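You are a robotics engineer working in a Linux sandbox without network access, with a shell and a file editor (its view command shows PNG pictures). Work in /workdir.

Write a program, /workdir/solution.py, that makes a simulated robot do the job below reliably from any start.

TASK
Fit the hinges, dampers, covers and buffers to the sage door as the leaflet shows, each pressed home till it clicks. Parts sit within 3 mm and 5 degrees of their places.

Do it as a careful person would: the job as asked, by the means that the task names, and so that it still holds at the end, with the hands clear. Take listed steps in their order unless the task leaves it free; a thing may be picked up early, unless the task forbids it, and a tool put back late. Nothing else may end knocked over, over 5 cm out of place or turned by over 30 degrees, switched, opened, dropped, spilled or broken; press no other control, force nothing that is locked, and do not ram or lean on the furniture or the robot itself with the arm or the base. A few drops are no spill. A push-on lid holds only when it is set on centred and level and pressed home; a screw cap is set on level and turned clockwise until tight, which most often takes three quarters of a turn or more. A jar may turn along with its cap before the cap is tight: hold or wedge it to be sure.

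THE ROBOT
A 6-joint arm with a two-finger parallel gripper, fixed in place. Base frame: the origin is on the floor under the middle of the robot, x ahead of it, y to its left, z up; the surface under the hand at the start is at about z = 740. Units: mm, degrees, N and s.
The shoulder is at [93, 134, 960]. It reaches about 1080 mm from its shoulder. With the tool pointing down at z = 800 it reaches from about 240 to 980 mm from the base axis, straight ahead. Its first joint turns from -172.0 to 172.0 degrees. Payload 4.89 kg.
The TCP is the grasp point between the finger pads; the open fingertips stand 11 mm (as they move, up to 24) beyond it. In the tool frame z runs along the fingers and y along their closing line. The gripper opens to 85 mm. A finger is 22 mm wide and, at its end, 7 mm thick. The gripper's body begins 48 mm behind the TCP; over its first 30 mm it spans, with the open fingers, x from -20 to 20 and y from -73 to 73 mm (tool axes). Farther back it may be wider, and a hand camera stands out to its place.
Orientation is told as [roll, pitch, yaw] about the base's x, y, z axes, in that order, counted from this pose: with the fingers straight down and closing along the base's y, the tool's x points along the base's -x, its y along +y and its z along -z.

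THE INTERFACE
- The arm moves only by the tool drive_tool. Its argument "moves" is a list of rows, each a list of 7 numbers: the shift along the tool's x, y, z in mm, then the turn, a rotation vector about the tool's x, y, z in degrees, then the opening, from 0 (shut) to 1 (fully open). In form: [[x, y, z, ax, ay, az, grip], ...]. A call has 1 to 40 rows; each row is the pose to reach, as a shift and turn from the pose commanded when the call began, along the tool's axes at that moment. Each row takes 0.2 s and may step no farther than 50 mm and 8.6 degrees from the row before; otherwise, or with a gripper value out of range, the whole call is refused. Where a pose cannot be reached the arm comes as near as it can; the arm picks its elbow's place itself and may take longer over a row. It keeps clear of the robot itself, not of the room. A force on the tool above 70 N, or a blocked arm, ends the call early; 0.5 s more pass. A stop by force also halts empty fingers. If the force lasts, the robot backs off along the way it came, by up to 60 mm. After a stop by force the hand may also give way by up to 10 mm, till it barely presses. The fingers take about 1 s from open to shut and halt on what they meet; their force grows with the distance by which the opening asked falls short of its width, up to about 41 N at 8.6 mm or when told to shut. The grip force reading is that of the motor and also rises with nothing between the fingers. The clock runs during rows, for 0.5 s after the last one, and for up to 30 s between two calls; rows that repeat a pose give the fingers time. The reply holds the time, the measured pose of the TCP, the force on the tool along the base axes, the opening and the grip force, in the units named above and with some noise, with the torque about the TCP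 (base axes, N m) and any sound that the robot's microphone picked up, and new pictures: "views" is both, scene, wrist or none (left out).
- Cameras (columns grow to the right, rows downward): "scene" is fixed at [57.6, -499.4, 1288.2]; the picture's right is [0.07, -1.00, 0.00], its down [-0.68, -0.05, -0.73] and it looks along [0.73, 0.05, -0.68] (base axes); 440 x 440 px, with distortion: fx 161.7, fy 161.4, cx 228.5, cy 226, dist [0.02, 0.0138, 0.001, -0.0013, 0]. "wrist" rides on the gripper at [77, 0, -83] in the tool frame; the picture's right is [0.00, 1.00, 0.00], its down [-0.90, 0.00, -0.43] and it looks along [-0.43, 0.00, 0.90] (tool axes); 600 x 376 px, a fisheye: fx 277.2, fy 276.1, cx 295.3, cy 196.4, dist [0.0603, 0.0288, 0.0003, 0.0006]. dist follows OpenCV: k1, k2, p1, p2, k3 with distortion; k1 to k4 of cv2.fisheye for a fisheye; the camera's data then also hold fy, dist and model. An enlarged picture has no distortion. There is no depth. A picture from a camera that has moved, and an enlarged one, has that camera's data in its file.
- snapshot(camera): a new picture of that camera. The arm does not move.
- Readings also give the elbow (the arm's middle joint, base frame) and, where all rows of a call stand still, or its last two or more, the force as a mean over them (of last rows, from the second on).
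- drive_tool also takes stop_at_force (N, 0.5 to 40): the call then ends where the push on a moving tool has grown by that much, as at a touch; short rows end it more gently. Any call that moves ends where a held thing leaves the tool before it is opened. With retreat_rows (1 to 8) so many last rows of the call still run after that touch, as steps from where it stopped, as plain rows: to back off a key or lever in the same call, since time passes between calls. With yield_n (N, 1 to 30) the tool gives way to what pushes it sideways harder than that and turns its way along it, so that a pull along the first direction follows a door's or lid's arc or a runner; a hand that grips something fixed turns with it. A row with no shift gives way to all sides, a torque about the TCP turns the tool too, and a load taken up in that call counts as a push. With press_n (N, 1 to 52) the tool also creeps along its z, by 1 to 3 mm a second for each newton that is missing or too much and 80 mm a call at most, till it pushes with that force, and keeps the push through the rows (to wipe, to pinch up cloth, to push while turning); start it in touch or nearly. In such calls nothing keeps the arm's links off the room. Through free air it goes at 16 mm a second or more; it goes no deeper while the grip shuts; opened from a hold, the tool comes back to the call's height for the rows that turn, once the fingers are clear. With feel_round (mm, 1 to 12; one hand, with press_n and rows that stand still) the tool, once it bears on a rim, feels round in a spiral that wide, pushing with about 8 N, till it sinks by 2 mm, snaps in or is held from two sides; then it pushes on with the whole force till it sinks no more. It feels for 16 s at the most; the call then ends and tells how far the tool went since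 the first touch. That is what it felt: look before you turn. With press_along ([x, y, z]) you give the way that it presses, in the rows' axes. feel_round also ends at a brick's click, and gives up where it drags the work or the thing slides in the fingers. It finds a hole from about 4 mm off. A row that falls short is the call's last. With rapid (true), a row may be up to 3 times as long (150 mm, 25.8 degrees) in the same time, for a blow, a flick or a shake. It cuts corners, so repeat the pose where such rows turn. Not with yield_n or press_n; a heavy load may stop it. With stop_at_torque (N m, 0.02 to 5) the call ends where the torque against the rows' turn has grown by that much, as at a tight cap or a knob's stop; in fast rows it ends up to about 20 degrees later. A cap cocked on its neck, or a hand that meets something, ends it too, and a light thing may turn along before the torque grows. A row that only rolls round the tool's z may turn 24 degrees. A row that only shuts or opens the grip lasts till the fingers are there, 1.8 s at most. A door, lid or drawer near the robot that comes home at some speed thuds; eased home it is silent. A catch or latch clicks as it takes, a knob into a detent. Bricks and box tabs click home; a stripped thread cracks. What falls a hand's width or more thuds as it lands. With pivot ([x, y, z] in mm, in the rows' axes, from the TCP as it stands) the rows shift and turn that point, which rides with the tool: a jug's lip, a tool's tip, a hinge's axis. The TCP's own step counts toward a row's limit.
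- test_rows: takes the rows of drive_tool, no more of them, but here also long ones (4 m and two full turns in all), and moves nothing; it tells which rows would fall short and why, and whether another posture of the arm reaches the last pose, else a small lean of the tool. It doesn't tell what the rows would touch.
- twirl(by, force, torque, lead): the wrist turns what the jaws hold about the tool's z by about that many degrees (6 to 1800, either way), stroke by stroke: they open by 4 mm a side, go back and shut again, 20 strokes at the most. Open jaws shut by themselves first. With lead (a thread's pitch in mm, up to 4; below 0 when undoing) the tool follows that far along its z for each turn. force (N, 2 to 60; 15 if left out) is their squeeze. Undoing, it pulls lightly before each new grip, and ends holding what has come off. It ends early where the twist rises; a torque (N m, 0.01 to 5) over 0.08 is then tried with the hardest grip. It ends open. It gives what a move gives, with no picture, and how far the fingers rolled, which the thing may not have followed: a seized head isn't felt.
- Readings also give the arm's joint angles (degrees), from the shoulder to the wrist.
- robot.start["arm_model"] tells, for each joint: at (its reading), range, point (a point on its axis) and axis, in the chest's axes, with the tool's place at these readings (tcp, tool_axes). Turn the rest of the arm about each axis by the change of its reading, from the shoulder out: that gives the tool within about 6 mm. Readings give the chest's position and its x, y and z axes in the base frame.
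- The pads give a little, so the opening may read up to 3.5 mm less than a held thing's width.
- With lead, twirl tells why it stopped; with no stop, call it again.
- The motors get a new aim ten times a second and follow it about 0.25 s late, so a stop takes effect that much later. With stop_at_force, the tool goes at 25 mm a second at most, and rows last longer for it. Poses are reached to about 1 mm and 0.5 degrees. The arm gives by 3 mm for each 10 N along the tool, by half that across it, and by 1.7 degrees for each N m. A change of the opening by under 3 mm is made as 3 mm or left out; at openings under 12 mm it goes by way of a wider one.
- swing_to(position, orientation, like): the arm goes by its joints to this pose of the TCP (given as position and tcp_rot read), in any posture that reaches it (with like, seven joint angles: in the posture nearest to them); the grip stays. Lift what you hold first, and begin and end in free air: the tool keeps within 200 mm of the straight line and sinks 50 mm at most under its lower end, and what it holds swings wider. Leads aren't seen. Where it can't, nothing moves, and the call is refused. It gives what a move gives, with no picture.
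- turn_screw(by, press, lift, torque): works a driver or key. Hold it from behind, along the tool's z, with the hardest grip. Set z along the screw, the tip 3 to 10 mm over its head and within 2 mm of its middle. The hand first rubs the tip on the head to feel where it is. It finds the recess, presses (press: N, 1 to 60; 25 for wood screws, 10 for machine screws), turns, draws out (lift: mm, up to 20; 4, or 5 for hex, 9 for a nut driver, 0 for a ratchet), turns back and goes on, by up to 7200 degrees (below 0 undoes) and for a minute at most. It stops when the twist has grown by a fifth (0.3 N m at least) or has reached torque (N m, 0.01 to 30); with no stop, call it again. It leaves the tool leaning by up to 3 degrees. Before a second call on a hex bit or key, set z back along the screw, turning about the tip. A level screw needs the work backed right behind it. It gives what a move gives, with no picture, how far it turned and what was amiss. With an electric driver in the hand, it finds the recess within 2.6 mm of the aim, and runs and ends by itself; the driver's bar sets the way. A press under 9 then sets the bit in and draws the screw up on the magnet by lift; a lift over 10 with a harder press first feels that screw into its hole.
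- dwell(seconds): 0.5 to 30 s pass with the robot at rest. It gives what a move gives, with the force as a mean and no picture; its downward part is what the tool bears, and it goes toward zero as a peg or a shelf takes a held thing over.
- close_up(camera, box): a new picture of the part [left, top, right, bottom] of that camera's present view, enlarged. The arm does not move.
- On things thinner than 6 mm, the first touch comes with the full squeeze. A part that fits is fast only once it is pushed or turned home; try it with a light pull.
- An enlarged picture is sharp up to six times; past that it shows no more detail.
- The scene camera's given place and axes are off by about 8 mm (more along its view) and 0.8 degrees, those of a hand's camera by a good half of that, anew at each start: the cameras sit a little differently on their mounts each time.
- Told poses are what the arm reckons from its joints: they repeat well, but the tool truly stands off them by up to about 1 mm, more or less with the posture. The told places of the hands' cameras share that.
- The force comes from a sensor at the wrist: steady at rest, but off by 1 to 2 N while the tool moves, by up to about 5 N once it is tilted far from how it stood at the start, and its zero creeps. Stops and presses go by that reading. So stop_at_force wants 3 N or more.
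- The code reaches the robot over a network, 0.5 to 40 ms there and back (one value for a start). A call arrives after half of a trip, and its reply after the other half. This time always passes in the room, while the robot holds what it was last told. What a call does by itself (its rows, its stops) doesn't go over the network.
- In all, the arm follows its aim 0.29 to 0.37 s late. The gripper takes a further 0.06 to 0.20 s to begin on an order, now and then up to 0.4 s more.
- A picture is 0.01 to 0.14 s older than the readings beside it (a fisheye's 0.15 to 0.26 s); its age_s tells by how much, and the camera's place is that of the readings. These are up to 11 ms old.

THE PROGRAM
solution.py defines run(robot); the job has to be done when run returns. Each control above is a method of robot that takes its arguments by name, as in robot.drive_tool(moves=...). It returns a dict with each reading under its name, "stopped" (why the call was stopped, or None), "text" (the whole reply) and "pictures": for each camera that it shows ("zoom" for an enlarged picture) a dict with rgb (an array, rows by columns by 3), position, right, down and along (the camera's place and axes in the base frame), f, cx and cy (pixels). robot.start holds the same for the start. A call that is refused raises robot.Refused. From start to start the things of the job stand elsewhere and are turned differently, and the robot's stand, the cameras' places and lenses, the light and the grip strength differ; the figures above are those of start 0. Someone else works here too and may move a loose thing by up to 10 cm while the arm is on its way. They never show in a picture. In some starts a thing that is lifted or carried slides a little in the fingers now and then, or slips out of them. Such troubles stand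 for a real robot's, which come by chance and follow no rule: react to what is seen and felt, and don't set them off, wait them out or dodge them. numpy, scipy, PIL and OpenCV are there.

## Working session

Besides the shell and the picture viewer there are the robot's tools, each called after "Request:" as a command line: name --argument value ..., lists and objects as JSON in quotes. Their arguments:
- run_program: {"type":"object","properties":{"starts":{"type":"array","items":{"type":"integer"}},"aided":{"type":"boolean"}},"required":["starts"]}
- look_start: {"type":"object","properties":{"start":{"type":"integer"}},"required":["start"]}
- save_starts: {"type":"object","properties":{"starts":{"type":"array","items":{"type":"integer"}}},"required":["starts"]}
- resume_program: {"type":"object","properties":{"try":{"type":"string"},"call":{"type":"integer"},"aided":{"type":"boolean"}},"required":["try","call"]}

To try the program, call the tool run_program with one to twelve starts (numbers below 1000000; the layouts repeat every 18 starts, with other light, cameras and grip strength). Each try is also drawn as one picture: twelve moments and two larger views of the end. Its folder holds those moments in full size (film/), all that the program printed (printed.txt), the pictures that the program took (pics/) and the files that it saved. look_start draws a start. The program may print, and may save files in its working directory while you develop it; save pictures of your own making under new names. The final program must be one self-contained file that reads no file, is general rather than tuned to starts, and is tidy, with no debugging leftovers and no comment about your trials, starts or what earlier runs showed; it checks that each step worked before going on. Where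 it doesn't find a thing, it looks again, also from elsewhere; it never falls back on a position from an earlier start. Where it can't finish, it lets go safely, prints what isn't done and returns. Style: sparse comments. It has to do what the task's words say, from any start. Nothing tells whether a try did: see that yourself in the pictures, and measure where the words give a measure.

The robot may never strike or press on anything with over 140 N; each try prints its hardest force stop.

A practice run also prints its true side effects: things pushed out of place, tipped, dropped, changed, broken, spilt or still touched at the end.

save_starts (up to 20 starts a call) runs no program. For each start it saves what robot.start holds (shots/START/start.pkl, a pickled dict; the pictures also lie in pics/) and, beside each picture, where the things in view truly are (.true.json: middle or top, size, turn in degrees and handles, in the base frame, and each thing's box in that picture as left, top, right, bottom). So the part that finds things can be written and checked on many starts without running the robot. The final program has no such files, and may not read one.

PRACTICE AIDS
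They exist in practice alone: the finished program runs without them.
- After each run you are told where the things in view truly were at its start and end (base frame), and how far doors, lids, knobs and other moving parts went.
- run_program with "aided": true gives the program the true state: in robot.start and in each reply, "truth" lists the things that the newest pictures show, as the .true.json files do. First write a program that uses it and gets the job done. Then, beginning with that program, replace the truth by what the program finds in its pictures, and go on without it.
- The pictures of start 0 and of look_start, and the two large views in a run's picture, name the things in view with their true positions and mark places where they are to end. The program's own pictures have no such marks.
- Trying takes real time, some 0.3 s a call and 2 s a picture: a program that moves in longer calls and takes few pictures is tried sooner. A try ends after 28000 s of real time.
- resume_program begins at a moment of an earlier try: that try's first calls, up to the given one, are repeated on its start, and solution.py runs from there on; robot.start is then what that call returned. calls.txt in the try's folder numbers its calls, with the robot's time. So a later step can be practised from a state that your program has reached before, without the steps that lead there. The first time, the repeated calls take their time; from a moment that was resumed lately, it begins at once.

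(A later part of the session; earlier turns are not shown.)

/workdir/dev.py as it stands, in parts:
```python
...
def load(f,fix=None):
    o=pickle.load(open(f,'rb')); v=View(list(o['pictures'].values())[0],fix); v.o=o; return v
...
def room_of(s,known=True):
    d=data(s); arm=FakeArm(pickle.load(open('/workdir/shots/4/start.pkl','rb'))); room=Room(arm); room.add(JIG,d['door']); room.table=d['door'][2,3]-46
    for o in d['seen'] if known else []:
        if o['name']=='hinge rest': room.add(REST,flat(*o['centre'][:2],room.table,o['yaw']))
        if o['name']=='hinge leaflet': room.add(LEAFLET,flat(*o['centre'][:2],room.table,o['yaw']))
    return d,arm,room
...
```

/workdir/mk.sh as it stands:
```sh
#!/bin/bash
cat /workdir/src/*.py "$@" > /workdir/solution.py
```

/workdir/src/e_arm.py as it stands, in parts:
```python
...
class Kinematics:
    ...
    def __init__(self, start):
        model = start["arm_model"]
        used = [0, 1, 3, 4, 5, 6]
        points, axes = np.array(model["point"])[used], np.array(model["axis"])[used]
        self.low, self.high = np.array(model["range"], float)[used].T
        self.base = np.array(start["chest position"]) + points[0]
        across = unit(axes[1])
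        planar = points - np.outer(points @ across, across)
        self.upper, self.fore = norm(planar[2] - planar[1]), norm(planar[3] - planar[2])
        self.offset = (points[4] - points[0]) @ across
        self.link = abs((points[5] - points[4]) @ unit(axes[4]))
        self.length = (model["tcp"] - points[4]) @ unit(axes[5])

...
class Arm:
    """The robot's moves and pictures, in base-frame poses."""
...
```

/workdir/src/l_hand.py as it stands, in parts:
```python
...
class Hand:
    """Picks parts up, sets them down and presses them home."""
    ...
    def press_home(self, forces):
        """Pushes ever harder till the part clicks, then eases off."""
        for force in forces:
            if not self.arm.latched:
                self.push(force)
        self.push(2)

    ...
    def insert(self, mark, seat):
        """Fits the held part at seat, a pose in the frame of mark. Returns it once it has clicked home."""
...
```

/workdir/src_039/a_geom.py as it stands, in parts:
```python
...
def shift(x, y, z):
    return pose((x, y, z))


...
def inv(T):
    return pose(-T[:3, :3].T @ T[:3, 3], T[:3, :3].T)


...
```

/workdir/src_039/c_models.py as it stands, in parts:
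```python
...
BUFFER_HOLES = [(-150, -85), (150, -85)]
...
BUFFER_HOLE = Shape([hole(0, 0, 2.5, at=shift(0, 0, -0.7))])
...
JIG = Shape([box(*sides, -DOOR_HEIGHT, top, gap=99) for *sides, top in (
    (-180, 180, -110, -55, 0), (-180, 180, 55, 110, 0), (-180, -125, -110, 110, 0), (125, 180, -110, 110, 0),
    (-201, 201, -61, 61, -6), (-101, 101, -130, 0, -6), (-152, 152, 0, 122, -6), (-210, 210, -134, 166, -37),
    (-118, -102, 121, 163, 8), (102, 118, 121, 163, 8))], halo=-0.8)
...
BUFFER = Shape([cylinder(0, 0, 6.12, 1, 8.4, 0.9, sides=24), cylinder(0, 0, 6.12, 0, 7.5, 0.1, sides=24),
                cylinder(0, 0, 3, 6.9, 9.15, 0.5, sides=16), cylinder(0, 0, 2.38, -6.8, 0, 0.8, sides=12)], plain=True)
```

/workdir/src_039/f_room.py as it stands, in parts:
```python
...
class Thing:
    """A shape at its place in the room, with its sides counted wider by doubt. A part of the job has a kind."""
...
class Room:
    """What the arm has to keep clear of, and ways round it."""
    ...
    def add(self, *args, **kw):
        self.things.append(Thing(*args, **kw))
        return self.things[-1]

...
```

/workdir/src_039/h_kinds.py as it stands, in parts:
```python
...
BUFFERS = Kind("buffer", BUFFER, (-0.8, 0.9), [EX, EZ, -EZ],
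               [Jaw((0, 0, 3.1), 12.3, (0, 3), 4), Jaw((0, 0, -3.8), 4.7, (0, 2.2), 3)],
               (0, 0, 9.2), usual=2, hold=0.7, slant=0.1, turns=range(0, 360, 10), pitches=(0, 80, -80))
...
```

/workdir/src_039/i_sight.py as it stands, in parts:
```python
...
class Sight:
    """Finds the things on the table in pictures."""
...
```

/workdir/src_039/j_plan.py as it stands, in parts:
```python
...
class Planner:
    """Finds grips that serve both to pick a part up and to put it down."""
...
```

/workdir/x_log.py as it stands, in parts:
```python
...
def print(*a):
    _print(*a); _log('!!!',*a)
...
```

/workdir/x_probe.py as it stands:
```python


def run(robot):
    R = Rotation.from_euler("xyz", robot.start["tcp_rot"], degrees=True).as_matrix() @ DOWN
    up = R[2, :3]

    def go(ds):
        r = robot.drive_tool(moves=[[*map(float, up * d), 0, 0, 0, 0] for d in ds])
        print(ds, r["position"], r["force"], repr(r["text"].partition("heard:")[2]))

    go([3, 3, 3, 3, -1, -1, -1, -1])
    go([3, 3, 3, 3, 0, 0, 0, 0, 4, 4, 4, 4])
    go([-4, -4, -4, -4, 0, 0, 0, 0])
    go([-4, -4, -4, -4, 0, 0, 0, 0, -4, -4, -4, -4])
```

Request:
run_program --starts '[510,512,513]' --aided true

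```text
start 510: the program ran to its end; ended at 645 s after 353 calls; force stops 0; side effects: none; picture: runs/047_start510/film.png
truly, at the start (base frame, mm): press-in hinge middle [818.0, 446.0, 765.0], turned 114.0 degrees; press-in hinge middle [784.0, 600.0, 753.0], turned -79.0 degrees; cup cover middle [646.0, -176.0, 744.0], turned 139.0 degrees; cup cover middle [779.0, -183.0, 744.0], turned -134.0 degrees; hinge damper middle [516.0, 33.0, 750.0], turned 126.0 degrees; hinge damper middle [736.0, -253.0, 750.0], turned 112.0 degrees; arm cover middle [554.0, -299.0, 745.0], turned 58.0 degrees; arm cover middle [796.0, -260.0, 745.0], turned -160.0 degrees; door buffer middle [623.0, 357.0, 746.0], turned 105.0 degrees; door buffer middle [524.0, 218.0, 746.0], turned 164.0 degrees
truly, at the end (base frame, mm): press-in hinge middle [802.0, -9.0, 793.0], turned -90.0 degrees; press-in hinge middle [800.0, 211.0, 793.0], turned -90.0 degrees; cup cover middle [759.0, 211.0, 790.0], turned -90.0 degrees; cup cover middle [761.0, -9.0, 790.0], turned -90.0 degrees; hinge damper middle [798.0, -9.0, 811.0], turned -90.0 degrees; hinge damper middle [796.0, 211.0, 811.0], turned -90.0 degrees; arm cover middle [834.0, -8.0, 806.0], turned -90.0 degrees; arm cover middle [832.0, 212.0, 806.0], turned 90.0 degrees; door buffer middle [601.0, -50.0, 787.0], turned -44.0 degrees; door buffer middle [599.0, 250.0, 787.0], turned 54.0 degrees; bored sage door middle [685.0, 101.0, 776.0], turned -90.0 degrees
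all parts are fitted

start 512: the program ran to its end; ended at 685 s after 384 calls; force stops 0; side effects: none; picture: runs/047_start512/film.png
truly, at the start (base frame, mm): press-in hinge middle [351.0, 780.0, 765.0], turned -135.0 degrees; press-in hinge middle [196.0, 948.0, 753.0], turned -48.0 degrees; cup cover middle [508.0, 351.0, 744.0], turned -168.0 degrees; cup cover middle [925.0, 543.0, 744.0], turned -155.0 degrees; hinge damper middle [621.0, 222.0, 750.0], turned -117.0 degrees; hinge damper middle [716.0, 410.0, 750.0], turned 69.0 degrees; arm cover middle [677.0, 269.0, 745.0], turned 115.0 degrees; arm cover middle [788.0, 230.0, 745.0], turned -92.0 degrees; door buffer middle [345.0, 562.0, 748.0], turned -135.0 degrees; door buffer middle [188.0, 590.0, 746.0], turned 80.0 degrees
truly, at the end (base frame, mm): press-in hinge middle [525.0, 751.0, 793.0], turned -45.0 degrees; press-in hinge middle [680.0, 595.0, 793.0], turned -45.0 degrees; cup cover middle [496.0, 722.0, 790.0], turned -45.0 degrees; cup cover middle [651.0, 566.0, 790.0], turned -45.0 degrees; hinge damper middle [677.0, 592.0, 811.0], turned -46.0 degrees; hinge damper middle [522.0, 748.0, 811.0], turned -45.0 degrees; arm cover middle [547.0, 773.0, 806.0], turned -45.0 degrees; arm cover middle [703.0, 617.0, 806.0], turned 135.0 degrees; door buffer middle [566.0, 424.0, 787.0], turned -31.0 degrees; door buffer middle [354.0, 637.0, 787.0], turned 139.0 degrees; bored sage door middle [520.0, 591.0, 776.0], turned -45.0 degrees
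right hinge: the hinge isn't where it was
all parts are fitted

start 513: the program ran to its end; ended at 628 s after 367 calls; force stops 0; side effects: none; picture: runs/047_start513/film.png
truly, at the start (base frame, mm): press-in hinge middle [716.0, 533.0, 756.0], turned -107.0 degrees; press-in hinge middle [856.0, 442.0, 770.0], turned -86.0 degrees; cup cover middle [475.0, -30.0, 744.0], turned 126.0 degrees; cup cover middle [879.0, -162.0, 744.0], turned -143.0 degrees; hinge damper middle [609.0, -389.0, 750.0], turned -17.0 degrees; hinge damper middle [970.0, -236.0, 750.0], turned -60.0 degrees; arm cover middle [663.0, -135.0, 745.0], turned -114.0 degrees; arm cover middle [696.0, -254.0, 745.0], turned 4.0 degrees; door buffer middle [522.0, 269.0, 746.0], turned -20.0 degrees
truly, at the end (base frame, mm): press-in hinge middle [852.0, 211.0, 793.0], turned -90.0 degrees; press-in hinge middle [851.0, -9.0, 793.0], turned -90.0 degrees; cup cover middle [810.0, -9.0, 790.0], turned -90.0 degrees; cup cover middle [811.0, 211.0, 790.0], turned -90.0 degrees; hinge damper middle [848.0, 211.0, 811.0], turned -90.0 degrees; hinge damper middle [847.0, -9.0, 811.0], turned -90.0 degrees; arm cover middle [883.0, -9.0, 806.0], turned -90.0 degrees; arm cover middle [884.0, 210.0, 806.0], turned 90.0 degrees; door buffer middle [651.0, 251.0, 787.0], turned 67.0 degrees; door buffer middle [650.0, -49.0, 787.0], turned -74.0 degrees; bored sage door middle [736.0, 101.0, 776.0], turned -90.0 degrees; hinge leaflet middle [1042.0, 73.0, 873.0], turned -89.0 degrees
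all parts are fitted
```

```bash
cd /workdir && ./mk.sh && cp -r src src_048 && for s in 510 512 513; do echo "== $s"; grep "=====\|heard\|PULLED" runs/047_start$s/log.txt | sed 's/^\[[^]]*\] *//' | awk '/=====/{printf "\n%s:", $0; next}{printf " | %s", $0}' | cut -c1-170; echo; done; awk 'length>120' solution.py; grep -c "dev" solution.py
```

```text
== 510

===== left hinge: | heard  snap
===== right hinge: | heard  snap
===== left cup cover: | heard  snap | PULLED 8 True [-1.  -1.8 -6.7]
===== right cup cover: | heard  snap | PULLED 8 True [ 1.6 -3.  -6.2]
===== left damper: | heard  snap | PULLED 8 True [-1.  -2.5 -7.7]
===== right damper: | heard  snap | PULLED 8 True [-3.8  1.2 -7.9]
===== left arm cover: | heard  snap | PULLED 8 True [-3.7 -0.6 -7.4]
===== right arm cover: | heard  snap | PULLED 8 True [-4.5 -1.7 -7.1]
===== left buffer: | heard  snap | PULLED 8 True [-0.2 -5.6 -7.8]
===== right buffer: | heard  snap | PULLED 8 True [-1.6 -1.4 -4.5]

== 512

===== left hinge: | heard  snap
===== right hinge: | heard  snap
===== left cup cover: | heard  snap | PULLED 8 True [-0.4 -0.6 -6.9]
===== right cup cover: | heard  snap | PULLED 8 True [-1.1  0.2 -7.1]
===== left damper: | heard  snap | PULLED 8 True [-1.9 -2.6 -7.7]
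===== right damper: | heard  snap | PULLED 8 True [-2.2 -2.  -8.6]
===== left arm cover: | heard  snap | PULLED 8 True [-2.5 -4.  -7.1]
===== right arm cover: | heard  snap | PULLED 8 True [-2.1  0.7 -7.3]
===== left buffer: | heard  snap | PULLED 8 True [-3.9 -1.6 -4.6]
===== right buffer: | heard  snap | PULLED 8 True [-1.6  3.9 -6.9]

== 513

===== left hinge: | heard  snap
===== right hinge: | heard  snap
===== left cup cover: | heard  snap | PULLED 8 True [-4.6 -1.2 -7.3]
===== right cup cover: | heard  snap | PULLED 8 True [-0.1  0.5 -7. ]
===== left damper: | heard  snap | PULLED 8 True [-2.2 -2.7 -6.7]
===== right damper: | heard  snap | PULLED 8 True [-4.   1.2 -6.7]
===== left arm cover: | heard  snap | PULLED 8 True [-2.8 -0.6 -6.9]
===== right arm cover: | heard  snap | PULLED 8 True [-4.8  0.8 -8.4]
===== left buffer: | heard  snap | PULLED 8 True [-0.3  1.1 -5.2]
===== right buffer: | heard  snap | PULLED 8 True [-6.5  1.8 -2. ]

0
```

```bash
cd /workdir && python3 - <<'E'
import pickle,glob
import numpy as np
d=pickle.load(open(sorted(glob.glob('/workdir/runs/042_start510/v*.pkl'))[-1],'rb'))
m=pickle.load(open('/workdir/shots/4/start.pkl','rb'))['arm_model']
open('/workdir/x_probe.py','w').write(f'''

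MODEL={m!r}
def run(robot):
    base = dict(robot.start); base.update(robot.snapshot(camera="wrist")); base.setdefault("arm_model", MODEL); robot.start = base
    arm = Arm(robot); arm.fix = np.array({d['fix'].tolist()}); arm.opening = 0
    door = np.array({d['door'].tolist()})
    room = Room(arm); room.table = {float(d['table'])}; room.add(JIG, door)
    sight = Sight(arm, room, door, np.array({np.array(d['hue']).tolist()}))
    hand = Hand(arm, room, sight, Planner(arm, room)); hand.width = 12.3
    mark = Thing(BUFFER_HOLE, door @ shift(*BUFFER_HOLES[0], 0))
    room.held = Thing(BUFFER, mark.pose @ BUFFERS.seat, BUFFERS); room.hold = inv(arm.tool) @ room.held.pose
    hand.hover = hand.regard = sight.locate = lambda *a: None
    def bring_home(goal, depth):
        arm.latched = True
        hand.press_home((16, 23, 29))
        return True
    hand.bring_home = bring_home
    drive = arm.drive
    def logged(*a, **k):
        r = drive(*a, **k); print(k.get("press_n"), arm.tool[:3, 3], repr(arm.reply["text"].partition("heard:")[2]), arm.latched); return r
    arm.drive = logged
    print("fitted", hand.insert(mark, BUFFERS.seat).fitted)
''')
E
./mk.sh x_probe.py
```

```text
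(no output)
```

Request:
resume_program --try "039_start510" --call 267 --aided true

```text
start 510: the program ran to its end; ended at 541 s after 13 calls; force stops 0; side effects: none; picture: runs/048_start510/film.png
truly, at the start (base frame, mm): press-in hinge middle [818.0, 446.0, 765.0], turned 114.0 degrees; press-in hinge middle [784.0, 600.0, 753.0], turned -79.0 degrees; cup cover middle [646.0, -176.0, 744.0], turned 139.0 degrees; cup cover middle [779.0, -183.0, 744.0], turned -134.0 degrees; hinge damper middle [516.0, 33.0, 750.0], turned 126.0 degrees; hinge damper middle [736.0, -253.0, 750.0], turned 112.0 degrees; arm cover middle [554.0, -299.0, 745.0], turned 58.0 degrees; arm cover middle [796.0, -260.0, 745.0], turned -160.0 degrees; door buffer middle [623.0, 357.0, 746.0], turned 105.0 degrees; door buffer middle [524.0, 218.0, 746.0], turned 164.0 degrees
truly, at the end (base frame, mm): press-in hinge middle [802.0, -10.0, 793.0], turned -90.0 degrees; cup cover middle [761.0, -10.0, 790.0], turned -90.0 degrees; hinge damper middle [798.0, -10.0, 811.0], turned -90.0 degrees; door buffer middle [623.0, 357.0, 746.0], turned 105.0 degrees; door buffer middle [601.0, 250.0, 787.0], turned 46.0 degrees; bored sage door middle [686.0, 100.0, 776.0], turned -90.0 degrees; hinge rest middle [731.0, 463.0, 756.0], turned -96.0 degrees; hinge leaflet middle [1032.0, 109.0, 873.0], turned -99.0 degrees
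2 [612.4 264.7 801.4] ' pop' False
None [612.5 264.9 800.7] '' False
None [612.6 264.6 840.1] '' False
None [599.6 250.1 847.9] '' False
None [599.6 250.1 848. ] '' False
None [599.5 250.2 825.6] '' False
None [599.9 250.1 820.1] '' False
27 [600.4 249.9 818.8] ' snap' True
2 [600.5 249.7 819. ] '' True
None [599.6 249.9 853.4] '' True
fitted True
```

```bash
cd /workdir && ./mk.sh && cp solution.py final_049.py && tail -5 solution.py && grep -c "^def run" solution.py && python3 -c "import ast;ast.parse(open('solution.py').read())"
```

```text
    except (Trouble, robot.Refused) as trouble:
        print(trouble)
        arm.follow(arm.line(shift(0, 0, 60) @ arm.tool))
    undone = ", ".join(f"{SIDES[side]} {kind.name}" for kind, side in todo)
    print(f"not fitted: {undone}" if undone else "all parts are fitted")
1
```

Request:
run_program --starts '[602,603,604,605,606,607,608,609,610,611,612,613]' --aided false

```text
start 602: the program ran to its end; ended at 666 s after 319 calls; force stops 0; side effects: none; picture: runs/049_start602/film.png
truly, at the start (base frame, mm): press-in hinge middle [351.0, 780.0, 765.0], turned -135.0 degrees; press-in hinge middle [196.0, 948.0, 753.0], turned -48.0 degrees; cup cover middle [508.0, 351.0, 744.0], turned -168.0 degrees; cup cover middle [925.0, 543.0, 744.0], turned -155.0 degrees; hinge damper middle [621.0, 222.0, 750.0], turned -117.0 degrees; hinge damper middle [716.0, 410.0, 750.0], turned 69.0 degrees; arm cover middle [677.0, 269.0, 745.0], turned 115.0 degrees; arm cover middle [788.0, 230.0, 745.0], turned -92.0 degrees; door buffer middle [345.0, 561.0, 748.0], turned -135.0 degrees; door buffer middle [188.0, 590.0, 746.0], turned 80.0 degrees; bored sage door middle [520.0, 590.0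, 776.0], turned -45.0 degrees
truly, at the end (base frame, mm): press-in hinge middle [523.0, 750.0, 793.0], turned -45.0 degrees; press-in hinge middle [679.0, 595.0, 793.0], turned -45.0 degrees; cup cover middle [495.0, 721.0, 790.0], turned -45.0 degrees; cup cover middle [651.0, 565.0, 790.0], turned -44.0 degrees; hinge damper middle [521.0, 747.0, 811.0], turned -45.0 degrees; hinge damper middle [677.0, 592.0, 811.0], turned -45.0 degrees; arm cover middle [546.0, 772.0, 806.0], turned -45.0 degrees; arm cover middle [702.0, 617.0, 806.0], turned 135.0 degrees; door buffer middle [566.0, 424.0, 787.0], turned -25.0 degrees; door buffer middle [353.0, 635.0, 787.0], turned 139.0 degrees; bored sage door middle [520.0, 590.0, 776.0], turned -45.0 degrees
all parts are fitted

start 603: the program ran to its end; ended at 569 s after 308 calls; force stops 0; side effects: none; picture: runs/049_start603/film.png
truly, at the start (base frame, mm): press-in hinge middle [716.0, 533.0, 756.0], turned -107.0 degrees; press-in hinge middle [856.0, 442.0, 770.0], turned -86.0 degrees; cup cover middle [475.0, -30.0, 744.0], turned 126.0 degrees; cup cover middle [879.0, -162.0, 744.0], turned -143.0 degrees; hinge damper middle [609.0, -389.0, 750.0], turned -17.0 degrees; hinge damper middle [970.0, -236.0, 750.0], turned -60.0 degrees; arm cover middle [663.0, -135.0, 745.0], turned -114.0 degrees; arm cover middle [696.0, -254.0, 745.0], turned 4.0 degrees; door buffer middle [522.0, 269.0, 746.0], turned -20.0 degrees
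truly, at the end (base frame, mm): press-in hinge middle [850.0, 209.0, 793.0], turned -90.0 degrees; press-in hinge middle [850.0, -11.0, 793.0], turned -90.0 degrees; cup cover middle [809.0, -11.0, 790.0], turned -90.0 degrees; cup cover middle [809.0, 209.0, 790.0], turned -90.0 degrees; hinge damper middle [846.0, 209.0, 811.0], turned -90.0 degrees; hinge damper middle [846.0, -11.0, 811.0], turned -90.0 degrees; arm cover middle [882.0, -10.0, 806.0], turned -90.0 degrees; arm cover middle [882.0, 209.0, 806.0], turned -90.0 degrees; door buffer middle [649.0, 249.0, 787.0], turned 63.0 degrees; door buffer middle [649.0, -51.0, 787.0], turned -37.0 degrees; bored sage door middle [734.0, 99.0, 776.0], turned -90.0 degrees; hinge leaflet middle [1042.0, 73.0, 873.0], turned -89.0 degrees
left cup cover: the cup cover isn't where it was
all parts are fitted

start 604: the program ran to its end; ended at 556 s after 278 calls; force stops 0; side effects: none; picture: runs/049_start604/film.png
truly, at the start (base frame, mm): press-in hinge middle [684.0, 344.0, 756.0], turned -149.0 degrees; press-in hinge middle [553.0, 265.0, 753.0], turned -32.0 degrees; cup cover middle [838.0, -403.0, 744.0], turned 55.0 degrees; cup cover middle [548.0, -374.0, 744.0], turned -15.0 degrees; hinge damper middle [467.0, -282.0, 750.0], turned 96.0 degrees; hinge damper middle [671.0, -385.0, 750.0], turned -75.0 degrees; arm cover middle [506.0, -175.0, 745.0], turned 74.0 degrees; arm cover middle [702.0, -332.0, 745.0], turned -21.0 degrees; door buffer middle [430.0, 96.0, 746.0], turned 158.0 degrees
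truly, at the end (base frame, mm): press-in hinge middle [802.0, 10.0, 793.0], turned -90.0 degrees; press-in hinge middle [801.0, -210.0, 793.0], turned -90.0 degrees; cup cover middle [760.0, -210.0, 790.0], turned -90.0 degrees; cup cover middle [761.0, 10.0, 790.0], turned -90.0 degrees; hinge damper middle [798.0, 10.0, 811.0], turned -90.0 degrees; hinge damper middle [797.0, -210.0, 811.0], turned -90.0 degrees; arm cover middle [834.0, 10.0, 806.0], turned -89.0 degrees; arm cover middle [833.0, -210.0, 806.0], turned 90.0 degrees; door buffer middle [600.0, -250.0, 787.0], turned 149.0 degrees; door buffer middle [601.0, 50.0, 787.0], turned 46.0 degrees; bored sage door middle [685.0, -100.0, 776.0], turned -90.0 degrees
right buffer: the buffer isn't where it was
all parts are fitted

start 605: the program ran to its end; ended at 495 s after 273 calls; force stops 0; side effects: none; picture: runs/049_start605/film.png
truly, at the start (base frame, mm): press-in hinge middle [221.0, 756.0, 754.0], turned -140.0 degrees; press-in hinge middle [410.0, 871.0, 753.0], turned -46.0 degrees; cup cover middle [537.0, 240.0, 744.0], turned 28.0 degrees; cup cover middle [731.0, 241.0, 744.0], turned -8.0 degrees; hinge damper middle [692.0, 308.0, 750.0], turned 59.0 degrees; hinge damper middle [827.0, 452.0, 750.0], turned 146.0 degrees; arm cover middle [893.0, 244.0, 745.0], turned -138.0 degrees; arm cover middle [871.0, 407.0, 745.0], turned 8.0 degrees; bored sage door middle [484.0, 555.0, 776.0], turned -45.0 degrees
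truly, at the end (base frame, mm): press-in hinge middle [488.0, 715.0, 793.0], turned -45.0 degrees; press-in hinge middle [644.0, 560.0, 793.0], turned -45.0 degrees; cup cover middle [615.0, 531.0, 790.0], turned -45.0 degrees; cup cover middle [459.0, 686.0, 790.0], turned -45.0 degrees; hinge damper middle [485.0, 712.0, 811.0], turned -45.0 degrees; hinge damper middle [641.0, 557.0, 811.0], turned -45.0 degrees; arm cover middle [667.0, 582.0, 806.0], turned -45.0 degrees; arm cover middle [511.0, 738.0, 806.0], turned 135.0 degrees; door buffer middle [318.0, 601.0, 787.0], turned 128.0 degrees; door buffer middle [531.0, 389.0, 787.0], turned -2.0 degrees; bored sage door middle [484.0, 555.0, 776.0], turned -45.0 degrees
all parts are fitted

start 606: the program ran to its end; ended at 570 s after 316 calls; force stops 0; side effects: none; picture: runs/049_start606/film.png
truly, at the start (base frame, mm): press-in hinge middle [633.0, 425.0, 753.0], turned 6.0 degrees; press-in hinge middle [891.0, 332.0, 770.0], turned -73.0 degrees; cup cover middle [997.0, -321.0, 744.0], turned -53.0 degrees; cup cover middle [688.0, -197.0, 744.0], turned 73.0 degrees; hinge damper middle [901.0, -272.0, 750.0], turned 149.0 degrees; hinge damper middle [792.0, -218.0, 750.0], turned 78.0 degrees; arm cover middle [746.0, -303.0, 745.0], turned 68.0 degrees; arm cover middle [639.0, -350.0, 745.0], turned 138.0 degrees; door buffer middle [694.0, 324.0, 746.0], turned -92.0 degrees; door buffer middle [707.0, 553.0, 746.0], turned -1.0 degrees; bored sage door middle [785.0, 50.0, 776.0], turned -90.0 degrees; hinge rest middle [843.0, 393.0, 756.0], turned -93.0 degrees
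truly, at the end (base frame, mm): press-in hinge middle [901.0, -60.0, 793.0], turned -91.0 degrees; press-in hinge middle [902.0, 160.0, 793.0], turned -90.0 degrees; cup cover middle [860.0, -60.0, 790.0], turned -90.0 degrees; cup cover middle [861.0, 160.0, 790.0], turned -90.0 degrees; hinge damper middle [898.0, 160.0, 811.0], turned -91.0 degrees; hinge damper middle [897.0, -60.0, 811.0], turned -91.0 degrees; arm cover middle [933.0, -61.0, 806.0], turned -90.0 degrees; arm cover middle [934.0, 160.0, 806.0], turned 89.0 degrees; door buffer middle [701.0, 201.0, 787.0], turned 75.0 degrees; door buffer middle [700.0, -99.0, 787.0], turned -64.0 degrees; bored sage door middle [785.0, 50.0, 776.0], turned -90.0 degrees
all parts are fitted

start 607: the program ran to its end; ended at 549 s after 289 calls; force stops 0; side effects: none; picture: runs/049_start607/film.png
truly, at the start (base frame, mm): press-in hinge middle [518.0, 374.0, 753.0], turned 167.0 degrees; press-in hinge middle [530.0, 516.0, 753.0], turned 36.0 degrees; cup cover middle [752.0, -354.0, 744.0], turned -105.0 degrees; cup cover middle [850.0, -191.0, 744.0], turned 66.0 degrees; hinge damper middle [812.0, -280.0, 750.0], turned 154.0 degrees; hinge damper middle [424.0, -47.0, 750.0], turned -21.0 degrees; arm cover middle [541.0, -248.0, 745.0], turned -24.0 degrees; arm cover middle [523.0, -74.0, 745.0], turned 165.0 degrees; door buffer middle [785.0, 482.0, 746.0], turned -87.0 degrees; bored sage door middle [685.0, 150.0, 776.0], turned -90.0 degrees
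truly, at the end (base frame, mm): press-in hinge middle [800.0, 40.0, 793.0], turned -90.0 degrees; press-in hinge middle [801.0, 260.0, 793.0], turned -90.0 degrees; cup cover middle [760.0, 260.0, 790.0], turned -90.0 degrees; cup cover middle [759.0, 40.0, 790.0], turned -90.0 degrees; hinge damper middle [796.0, 40.0, 811.0], turned -90.0 degrees; hinge damper middle [797.0, 260.0, 811.0], turned -91.0 degrees; arm cover middle [833.0, 260.0, 806.0], turned -91.0 degrees; arm cover middle [832.0, 41.0, 806.0], turned 90.0 degrees; door buffer middle [600.0, 301.0, 787.0], turned 80.0 degrees; door buffer middle [599.0, 1.0, 787.0], turned -31.0 degrees; bored sage door middle [685.0, 151.0, 776.0], turned -90.0 degrees
all parts are fitted

start 608: the program ran to its end; ended at 595 s after 301 calls; force stops 0; side effects: none; picture: runs/049_start608/film.png
truly, at the start (base frame, mm): press-in hinge middle [786.0, 567.0, 764.0], turned 94.0 degrees; press-in hinge middle [846.0, 386.0, 770.0], turned 77.0 degrees; cup cover middle [712.0, -215.0, 744.0], turned 18.0 degrees; cup cover middle [574.0, -161.0, 744.0], turned -17.0 degrees; hinge damper middle [590.0, -313.0, 750.0], turned 84.0 degrees; hinge damper middle [915.0, -154.0, 750.0], turned 58.0 degrees; arm cover middle [938.0, -206.0, 745.0], turned -177.0 degrees; arm cover middle [507.0, 83.0, 745.0], turned 64.0 degrees; door buffer middle [519.0, 479.0, 746.0], turned -19.0 degrees; door buffer middle [553.0, 218.0, 746.0], turned 97.0 degrees
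truly, at the end (base frame, mm): press-in hinge middle [851.0, 210.0, 793.0], turned -90.0 degrees; press-in hinge middle [852.0, -10.0, 793.0], turned -90.0 degrees; cup cover middle [810.0, 210.0, 790.0], turned -90.0 degrees; cup cover middle [811.0, -10.0, 790.0], turned -90.0 degrees; hinge damper middle [847.0, 210.0, 811.0], turned -90.0 degrees; hinge damper middle [848.0, -10.0, 811.0], turned -90.0 degrees; arm cover middle [883.0, 210.0, 806.0], turned -90.0 degrees; arm cover middle [884.0, -10.0, 806.0], turned -90.0 degrees; door buffer middle [651.0, -50.0, 787.0], turned -36.0 degrees; door buffer middle [650.0, 250.0, 787.0], turned 67.0 degrees; bored sage door middle [735.0, 100.0, 776.0], turned -90.0 degrees
left arm cover: the arm cover isn't where it was
all parts are fitted

start 609: the program ran to its end; ended at 677 s after 368 calls; force stops 0; side effects: none; picture: runs/049_start609/film.png
truly, at the start (base frame, mm): press-in hinge middle [677.0, 275.0, 762.0], turned 127.0 degrees; press-in hinge middle [567.0, 304.0, 753.0], turned -176.0 degrees; cup cover middle [807.0, -341.0, 744.0], turned -6.0 degrees; cup cover middle [478.0, -206.0, 744.0], turned 94.0 degrees; hinge damper middle [750.0, -271.0, 750.0], turned 174.0 degrees; hinge damper middle [843.0, -437.0, 750.0], turned 133.0 degrees; arm cover middle [625.0, -230.0, 745.0], turned 170.0 degrees; arm cover middle [775.0, -481.0, 745.0], turned -7.0 degrees; door buffer middle [541.0, -67.0, 746.0], turned -26.0 degrees; bored sage door middle [735.0, 0.0, 776.0], turned -90.0 degrees
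truly, at the end (base frame, mm): press-in hinge middle [851.0, -110.0, 793.0], turned -90.0 degrees; press-in hinge middle [850.0, 110.0, 793.0], turned -90.0 degrees; cup cover middle [809.0, 110.0, 790.0], turned -90.0 degrees; cup cover middle [810.0, -110.0, 790.0], turned -89.0 degrees; hinge damper middle [846.0, 110.0, 811.0], turned -90.0 degrees; hinge damper middle [847.0, -110.0, 811.0], turned -90.0 degrees; arm cover middle [883.0, -110.0, 806.0], turned -90.0 degrees; arm cover middle [882.0, 110.0, 806.0], turned 90.0 degrees; door buffer middle [650.0, -151.0, 787.0], turned -57.0 degrees; door buffer middle [649.0, 149.0, 787.0], turned 42.0 degrees; bored sage door middle [735.0, 0.0, 776.0], turned -90.0 degrees; hinge leaflet middle [1045.0, 93.0, 873.0], turned -72.0 degrees
left hinge: the hinge slipped out
all parts are fitted

start 610: the program ran to its end; ended at 527 s after 284 calls; force stops 0; side effects: none; picture: runs/049_start610/film.png
truly, at the start (base frame, mm): press-in hinge middle [601.0, 473.0, 753.0], turned -147.0 degrees; press-in hinge middle [866.0, 493.0, 753.0], turned -165.0 degrees; cup cover middle [628.0, -234.0, 744.0], turned 91.0 degrees; cup cover middle [961.0, -110.0, 744.0], turned -36.0 degrees; hinge damper middle [744.0, -200.0, 750.0], turned -173.0 degrees; hinge damper middle [741.0, -257.0, 750.0], turned -15.0 degrees; arm cover middle [865.0, -107.0, 745.0], turned 141.0 degrees; arm cover middle [665.0, -115.0, 745.0], turned 167.0 degrees; door buffer middle [670.0, 650.0, 746.0], turned -63.0 degrees; door buffer middle [560.0, 107.0, 746.0], turned -146.0 degrees; bored sage door middle [735.0, 150.0, 776.0], turned -90.0 degrees
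truly, at the end (base frame, mm): press-in hinge middle [850.0, 261.0, 793.0], turned -90.0 degrees; press-in hinge middle [851.0, 41.0, 793.0], turned -90.0 degrees; cup cover middle [810.0, 40.0, 790.0], turned -90.0 degrees; cup cover middle [809.0, 260.0, 790.0], turned -90.0 degrees; hinge damper middle [846.0, 261.0, 811.0], turned -90.0 degrees; hinge damper middle [847.0, 41.0, 811.0], turned -90.0 degrees; arm cover middle [883.0, 41.0, 806.0], turned 90.0 degrees; arm cover middle [882.0, 261.0, 806.0], turned -90.0 degrees; door buffer middle [650.0, 0.0, 787.0], turned -47.0 degrees; door buffer middle [649.0, 300.0, 787.0], turned 88.0 degrees; bored sage door middle [735.0, 150.0, 776.0], turned -90.0 degrees; hinge leaflet middle [1034.0, 191.0, 873.0], turned -101.0 degrees
all parts are fitted

start 611: the program ran to its end; ended at 2736 s after 1358 calls; force stops 0; side effects: none; picture: runs/049_start611/film.png
truly, at the start (base frame, mm): press-in hinge middle [782.0, 410.0, 768.0], turned 118.0 degrees; press-in hinge middle [559.0, 408.0, 753.0], turned -83.0 degrees; cup cover middle [791.0, -423.0, 744.0], turned -70.0 degrees; cup cover middle [537.0, -466.0, 744.0], turned -68.0 degrees; hinge damper middle [835.0, -349.0, 750.0], turned -157.0 degrees; hinge damper middle [703.0, -246.0, 750.0], turned 20.0 degrees; arm cover middle [887.0, -262.0, 745.0], turned 158.0 degrees; arm cover middle [615.0, -260.0, 745.0], turned -175.0 degrees; door buffer middle [636.0, 448.0, 746.0], turned 99.0 degrees
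truly, at the end (base frame, mm): press-in hinge middle [874.0, 230.0, 753.0], turned 96.0 degrees; press-in hinge middle [800.0, 111.0, 793.0], turned -90.0 degrees; cup cover middle [759.0, 111.0, 790.0], turned -90.0 degrees; cup cover middle [537.0, -466.0, 744.0], turned -68.0 degrees; hinge damper middle [835.0, -349.0, 750.0], turned -157.0 degrees; hinge damper middle [796.0, 111.0, 811.0], turned -90.0 degrees; arm cover middle [887.0, -262.0, 745.0], turned 158.0 degrees; arm cover middle [832.0, 111.0, 806.0], turned -90.0 degrees; door buffer middle [599.0, 150.0, 787.0], turned -118.0 degrees; bored sage door middle [685.0, 1.0, 776.0], turned -90.0 degrees
left hinge: stopped in row 10: the held thing left the tool; the commanded pose is now the measured one
right hinge: no hinge to be had
right hinge: the arm fell short
right hinge: the arm fell short
right hinge: no hinge to be had
right hinge: no hinge to be had
left buffer: something is in the way
right buffer: the arm fell short
right buffer: the arm fell short
right buffer: no buffer to be had
right buffer: the arm fell short
right buffer: the arm fell short
right buffer: no buffer to be had
right buffer: the arm fell short
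right buffer: the arm fell short
right buffer: no buffer to be had
not fitted: right hinge, right cup cover, right damper, right arm cover, right buffer

start 612: the program ran to its end; ended at 822 s after 430 calls; force stops 0; side effects: none; picture: runs/049_start612/film.png
truly, at the start (base frame, mm): press-in hinge middle [836.0, -239.0, 770.0], turned -173.0 degrees; press-in hinge middle [607.0, -245.0, 753.0], turned -128.0 degrees; cup cover middle [425.0, -800.0, 744.0], turned 3.0 degrees; cup cover middle [329.0, -900.0, 744.0], turned -58.0 degrees; hinge damper middle [416.0, -456.0, 750.0], turned 142.0 degrees; hinge damper middle [244.0, -741.0, 750.0], turned -126.0 degrees; arm cover middle [317.0, -409.0, 745.0], turned -160.0 degrees; arm cover middle [235.0, -640.0, 745.0], turned 102.0 degrees; door buffer middle [496.0, -373.0, 746.0], turned 26.0 degrees
truly, at the end (base frame, mm): press-in hinge middle [714.0, -559.0, 793.0], turned -135.0 degrees; press-in hinge middle [559.0, -714.0, 793.0], turned -135.0 degrees; cup cover middle [685.0, -530.0, 790.0], turned -135.0 degrees; cup cover middle [530.0, -685.0, 790.0], turned -135.0 degrees; hinge damper middle [556.0, -712.0, 811.0], turned -135.0 degrees; hinge damper middle [711.0, -556.0, 811.0], turned -135.0 degrees; arm cover middle [737.0, -581.0, 806.0], turned -135.0 degrees; arm cover middle [582.0, -737.0, 806.0], turned -135.0 degrees; door buffer middle [600.0, -388.0, 787.0], turned 23.0 degrees; door buffer middle [388.0, -601.0, 787.0], turned -102.0 degrees; bored sage door middle [554.0, -555.0, 776.0], turned -135.0 degrees
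left damper: stopped in row 8: the held thing left the tool; the commanded pose is now the measured one
left damper: the damper slipped out
left damper: stopped in row 7: the held thing left the tool; the commanded pose is now the measured one
left damper: stopped in row 10: the held thing left the tool; the commanded pose is now the measured one
left buffer: the buffer didn't find its seat
all parts are fitted

start 613: the program ran to its end; ended at 964 s after 437 calls; force stops 0; side effects: none; picture: runs/049_start613/film.png
truly, at the start (base frame, mm): press-in hinge middle [265.0, 871.0, 762.0], turned -27.0 degrees; press-in hinge middle [153.0, 603.0, 753.0], turned 20.0 degrees; cup cover middle [710.0, 358.0, 744.0], turned -52.0 degrees; cup cover middle [915.0, 293.0, 744.0], turned 34.0 degrees; hinge damper middle [594.0, 169.0, 750.0], turned -23.0 degrees; hinge damper middle [767.0, 253.0, 750.0], turned -44.0 degrees; arm cover middle [810.0, 395.0, 745.0], turned -99.0 degrees; arm cover middle [764.0, 189.0, 745.0], turned -42.0 degrees; door buffer middle [397.0, 703.0, 748.0], turned 127.0 degrees; door buffer middle [304.0, 460.0, 748.0], turned -134.0 degrees; bored sage door middle [484.0, 484.0, 776.0], turned -45.0 degrees; hinge rest middle [267.0, 759.0, 756.0], turned -57.0 degrees; hinge leaflet middle [697.0, 720.0, 873.0], turned -31.0 degrees
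truly, at the end (base frame, mm): press-in hinge middle [643.0, 488.0, 793.0], turned -45.0 degrees; press-in hinge middle [488.0, 644.0, 793.0], turned -45.0 degrees; cup cover middle [614.0, 459.0, 790.0], turned -45.0 degrees; cup cover middle [459.0, 615.0, 790.0], turned -45.0 degrees; hinge damper middle [641.0, 485.0, 811.0], turned -45.0 degrees; hinge damper middle [485.0, 641.0, 811.0], turned -45.0 degrees; arm cover middle [511.0, 667.0, 806.0], turned 134.0 degrees; arm cover middle [666.0, 511.0, 806.0], turned 135.0 degrees; door buffer middle [529.0, 318.0, 787.0], turned -158.0 degrees; door buffer middle [317.0, 530.0, 787.0], turned 99.0 degrees; bored sage door middle [484.0, 484.0, 776.0], turned -45.0 degrees; hinge leaflet middle [697.0, 720.0, 873.0], turned -31.0 degrees
left buffer: the fingers missed the buffer
left buffer: the buffer didn't find its seat
left buffer: the buffer didn't find its seat
all parts are fitted
```

```bash
cd /workdir && cmp solution.py runs/049_start611/solution.py && echo "solution.py is the file that was run"; awk 'length>120' solution.py | wc -l; grep -c "dev\|pickle\|truth" solution.py
```

```text
solution.py is the file that was run
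0
0
```

View /workdir/runs/049_start611/film.png

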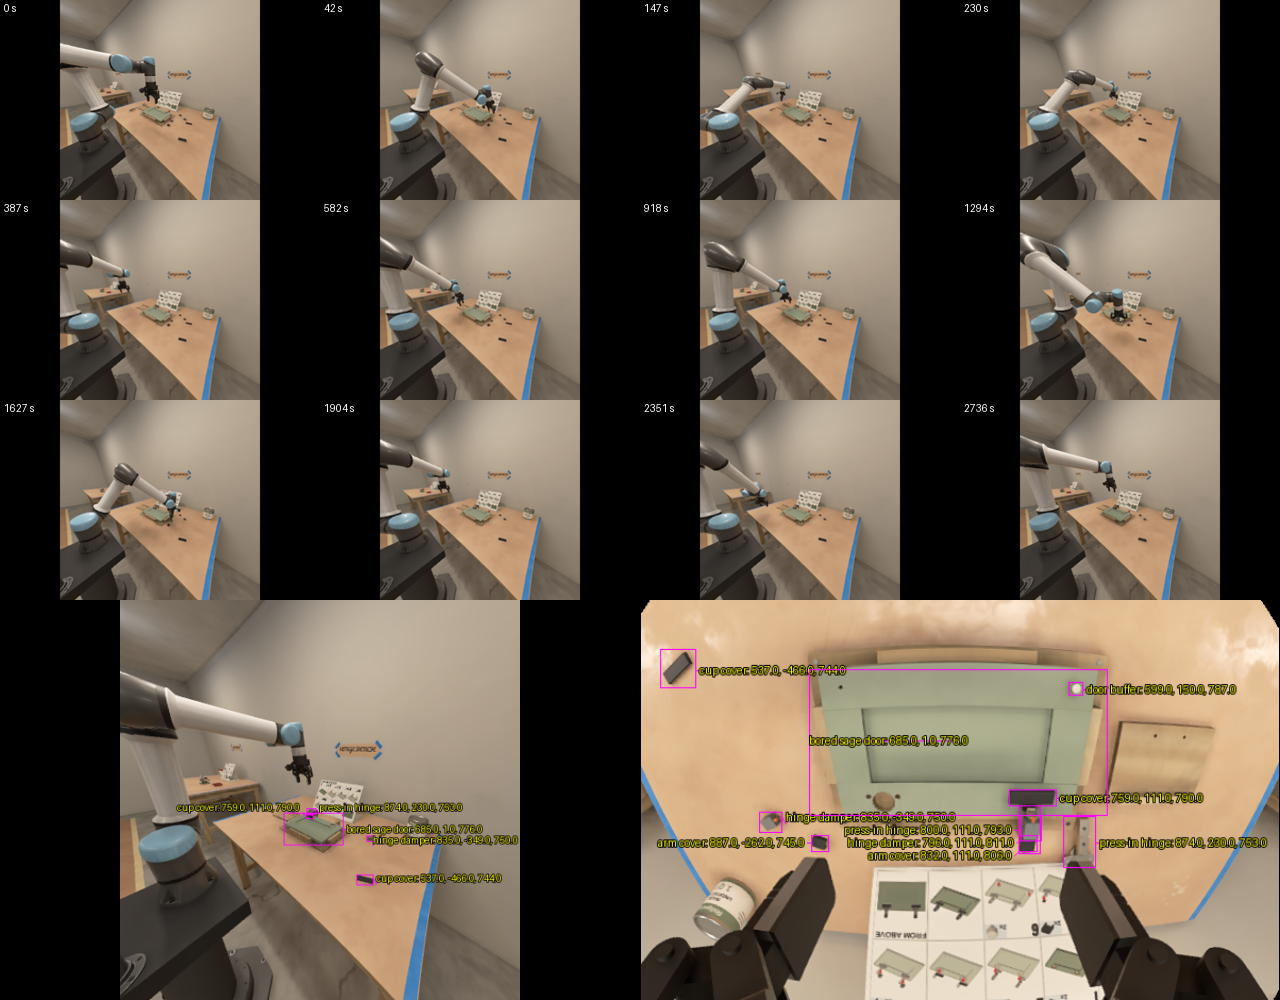

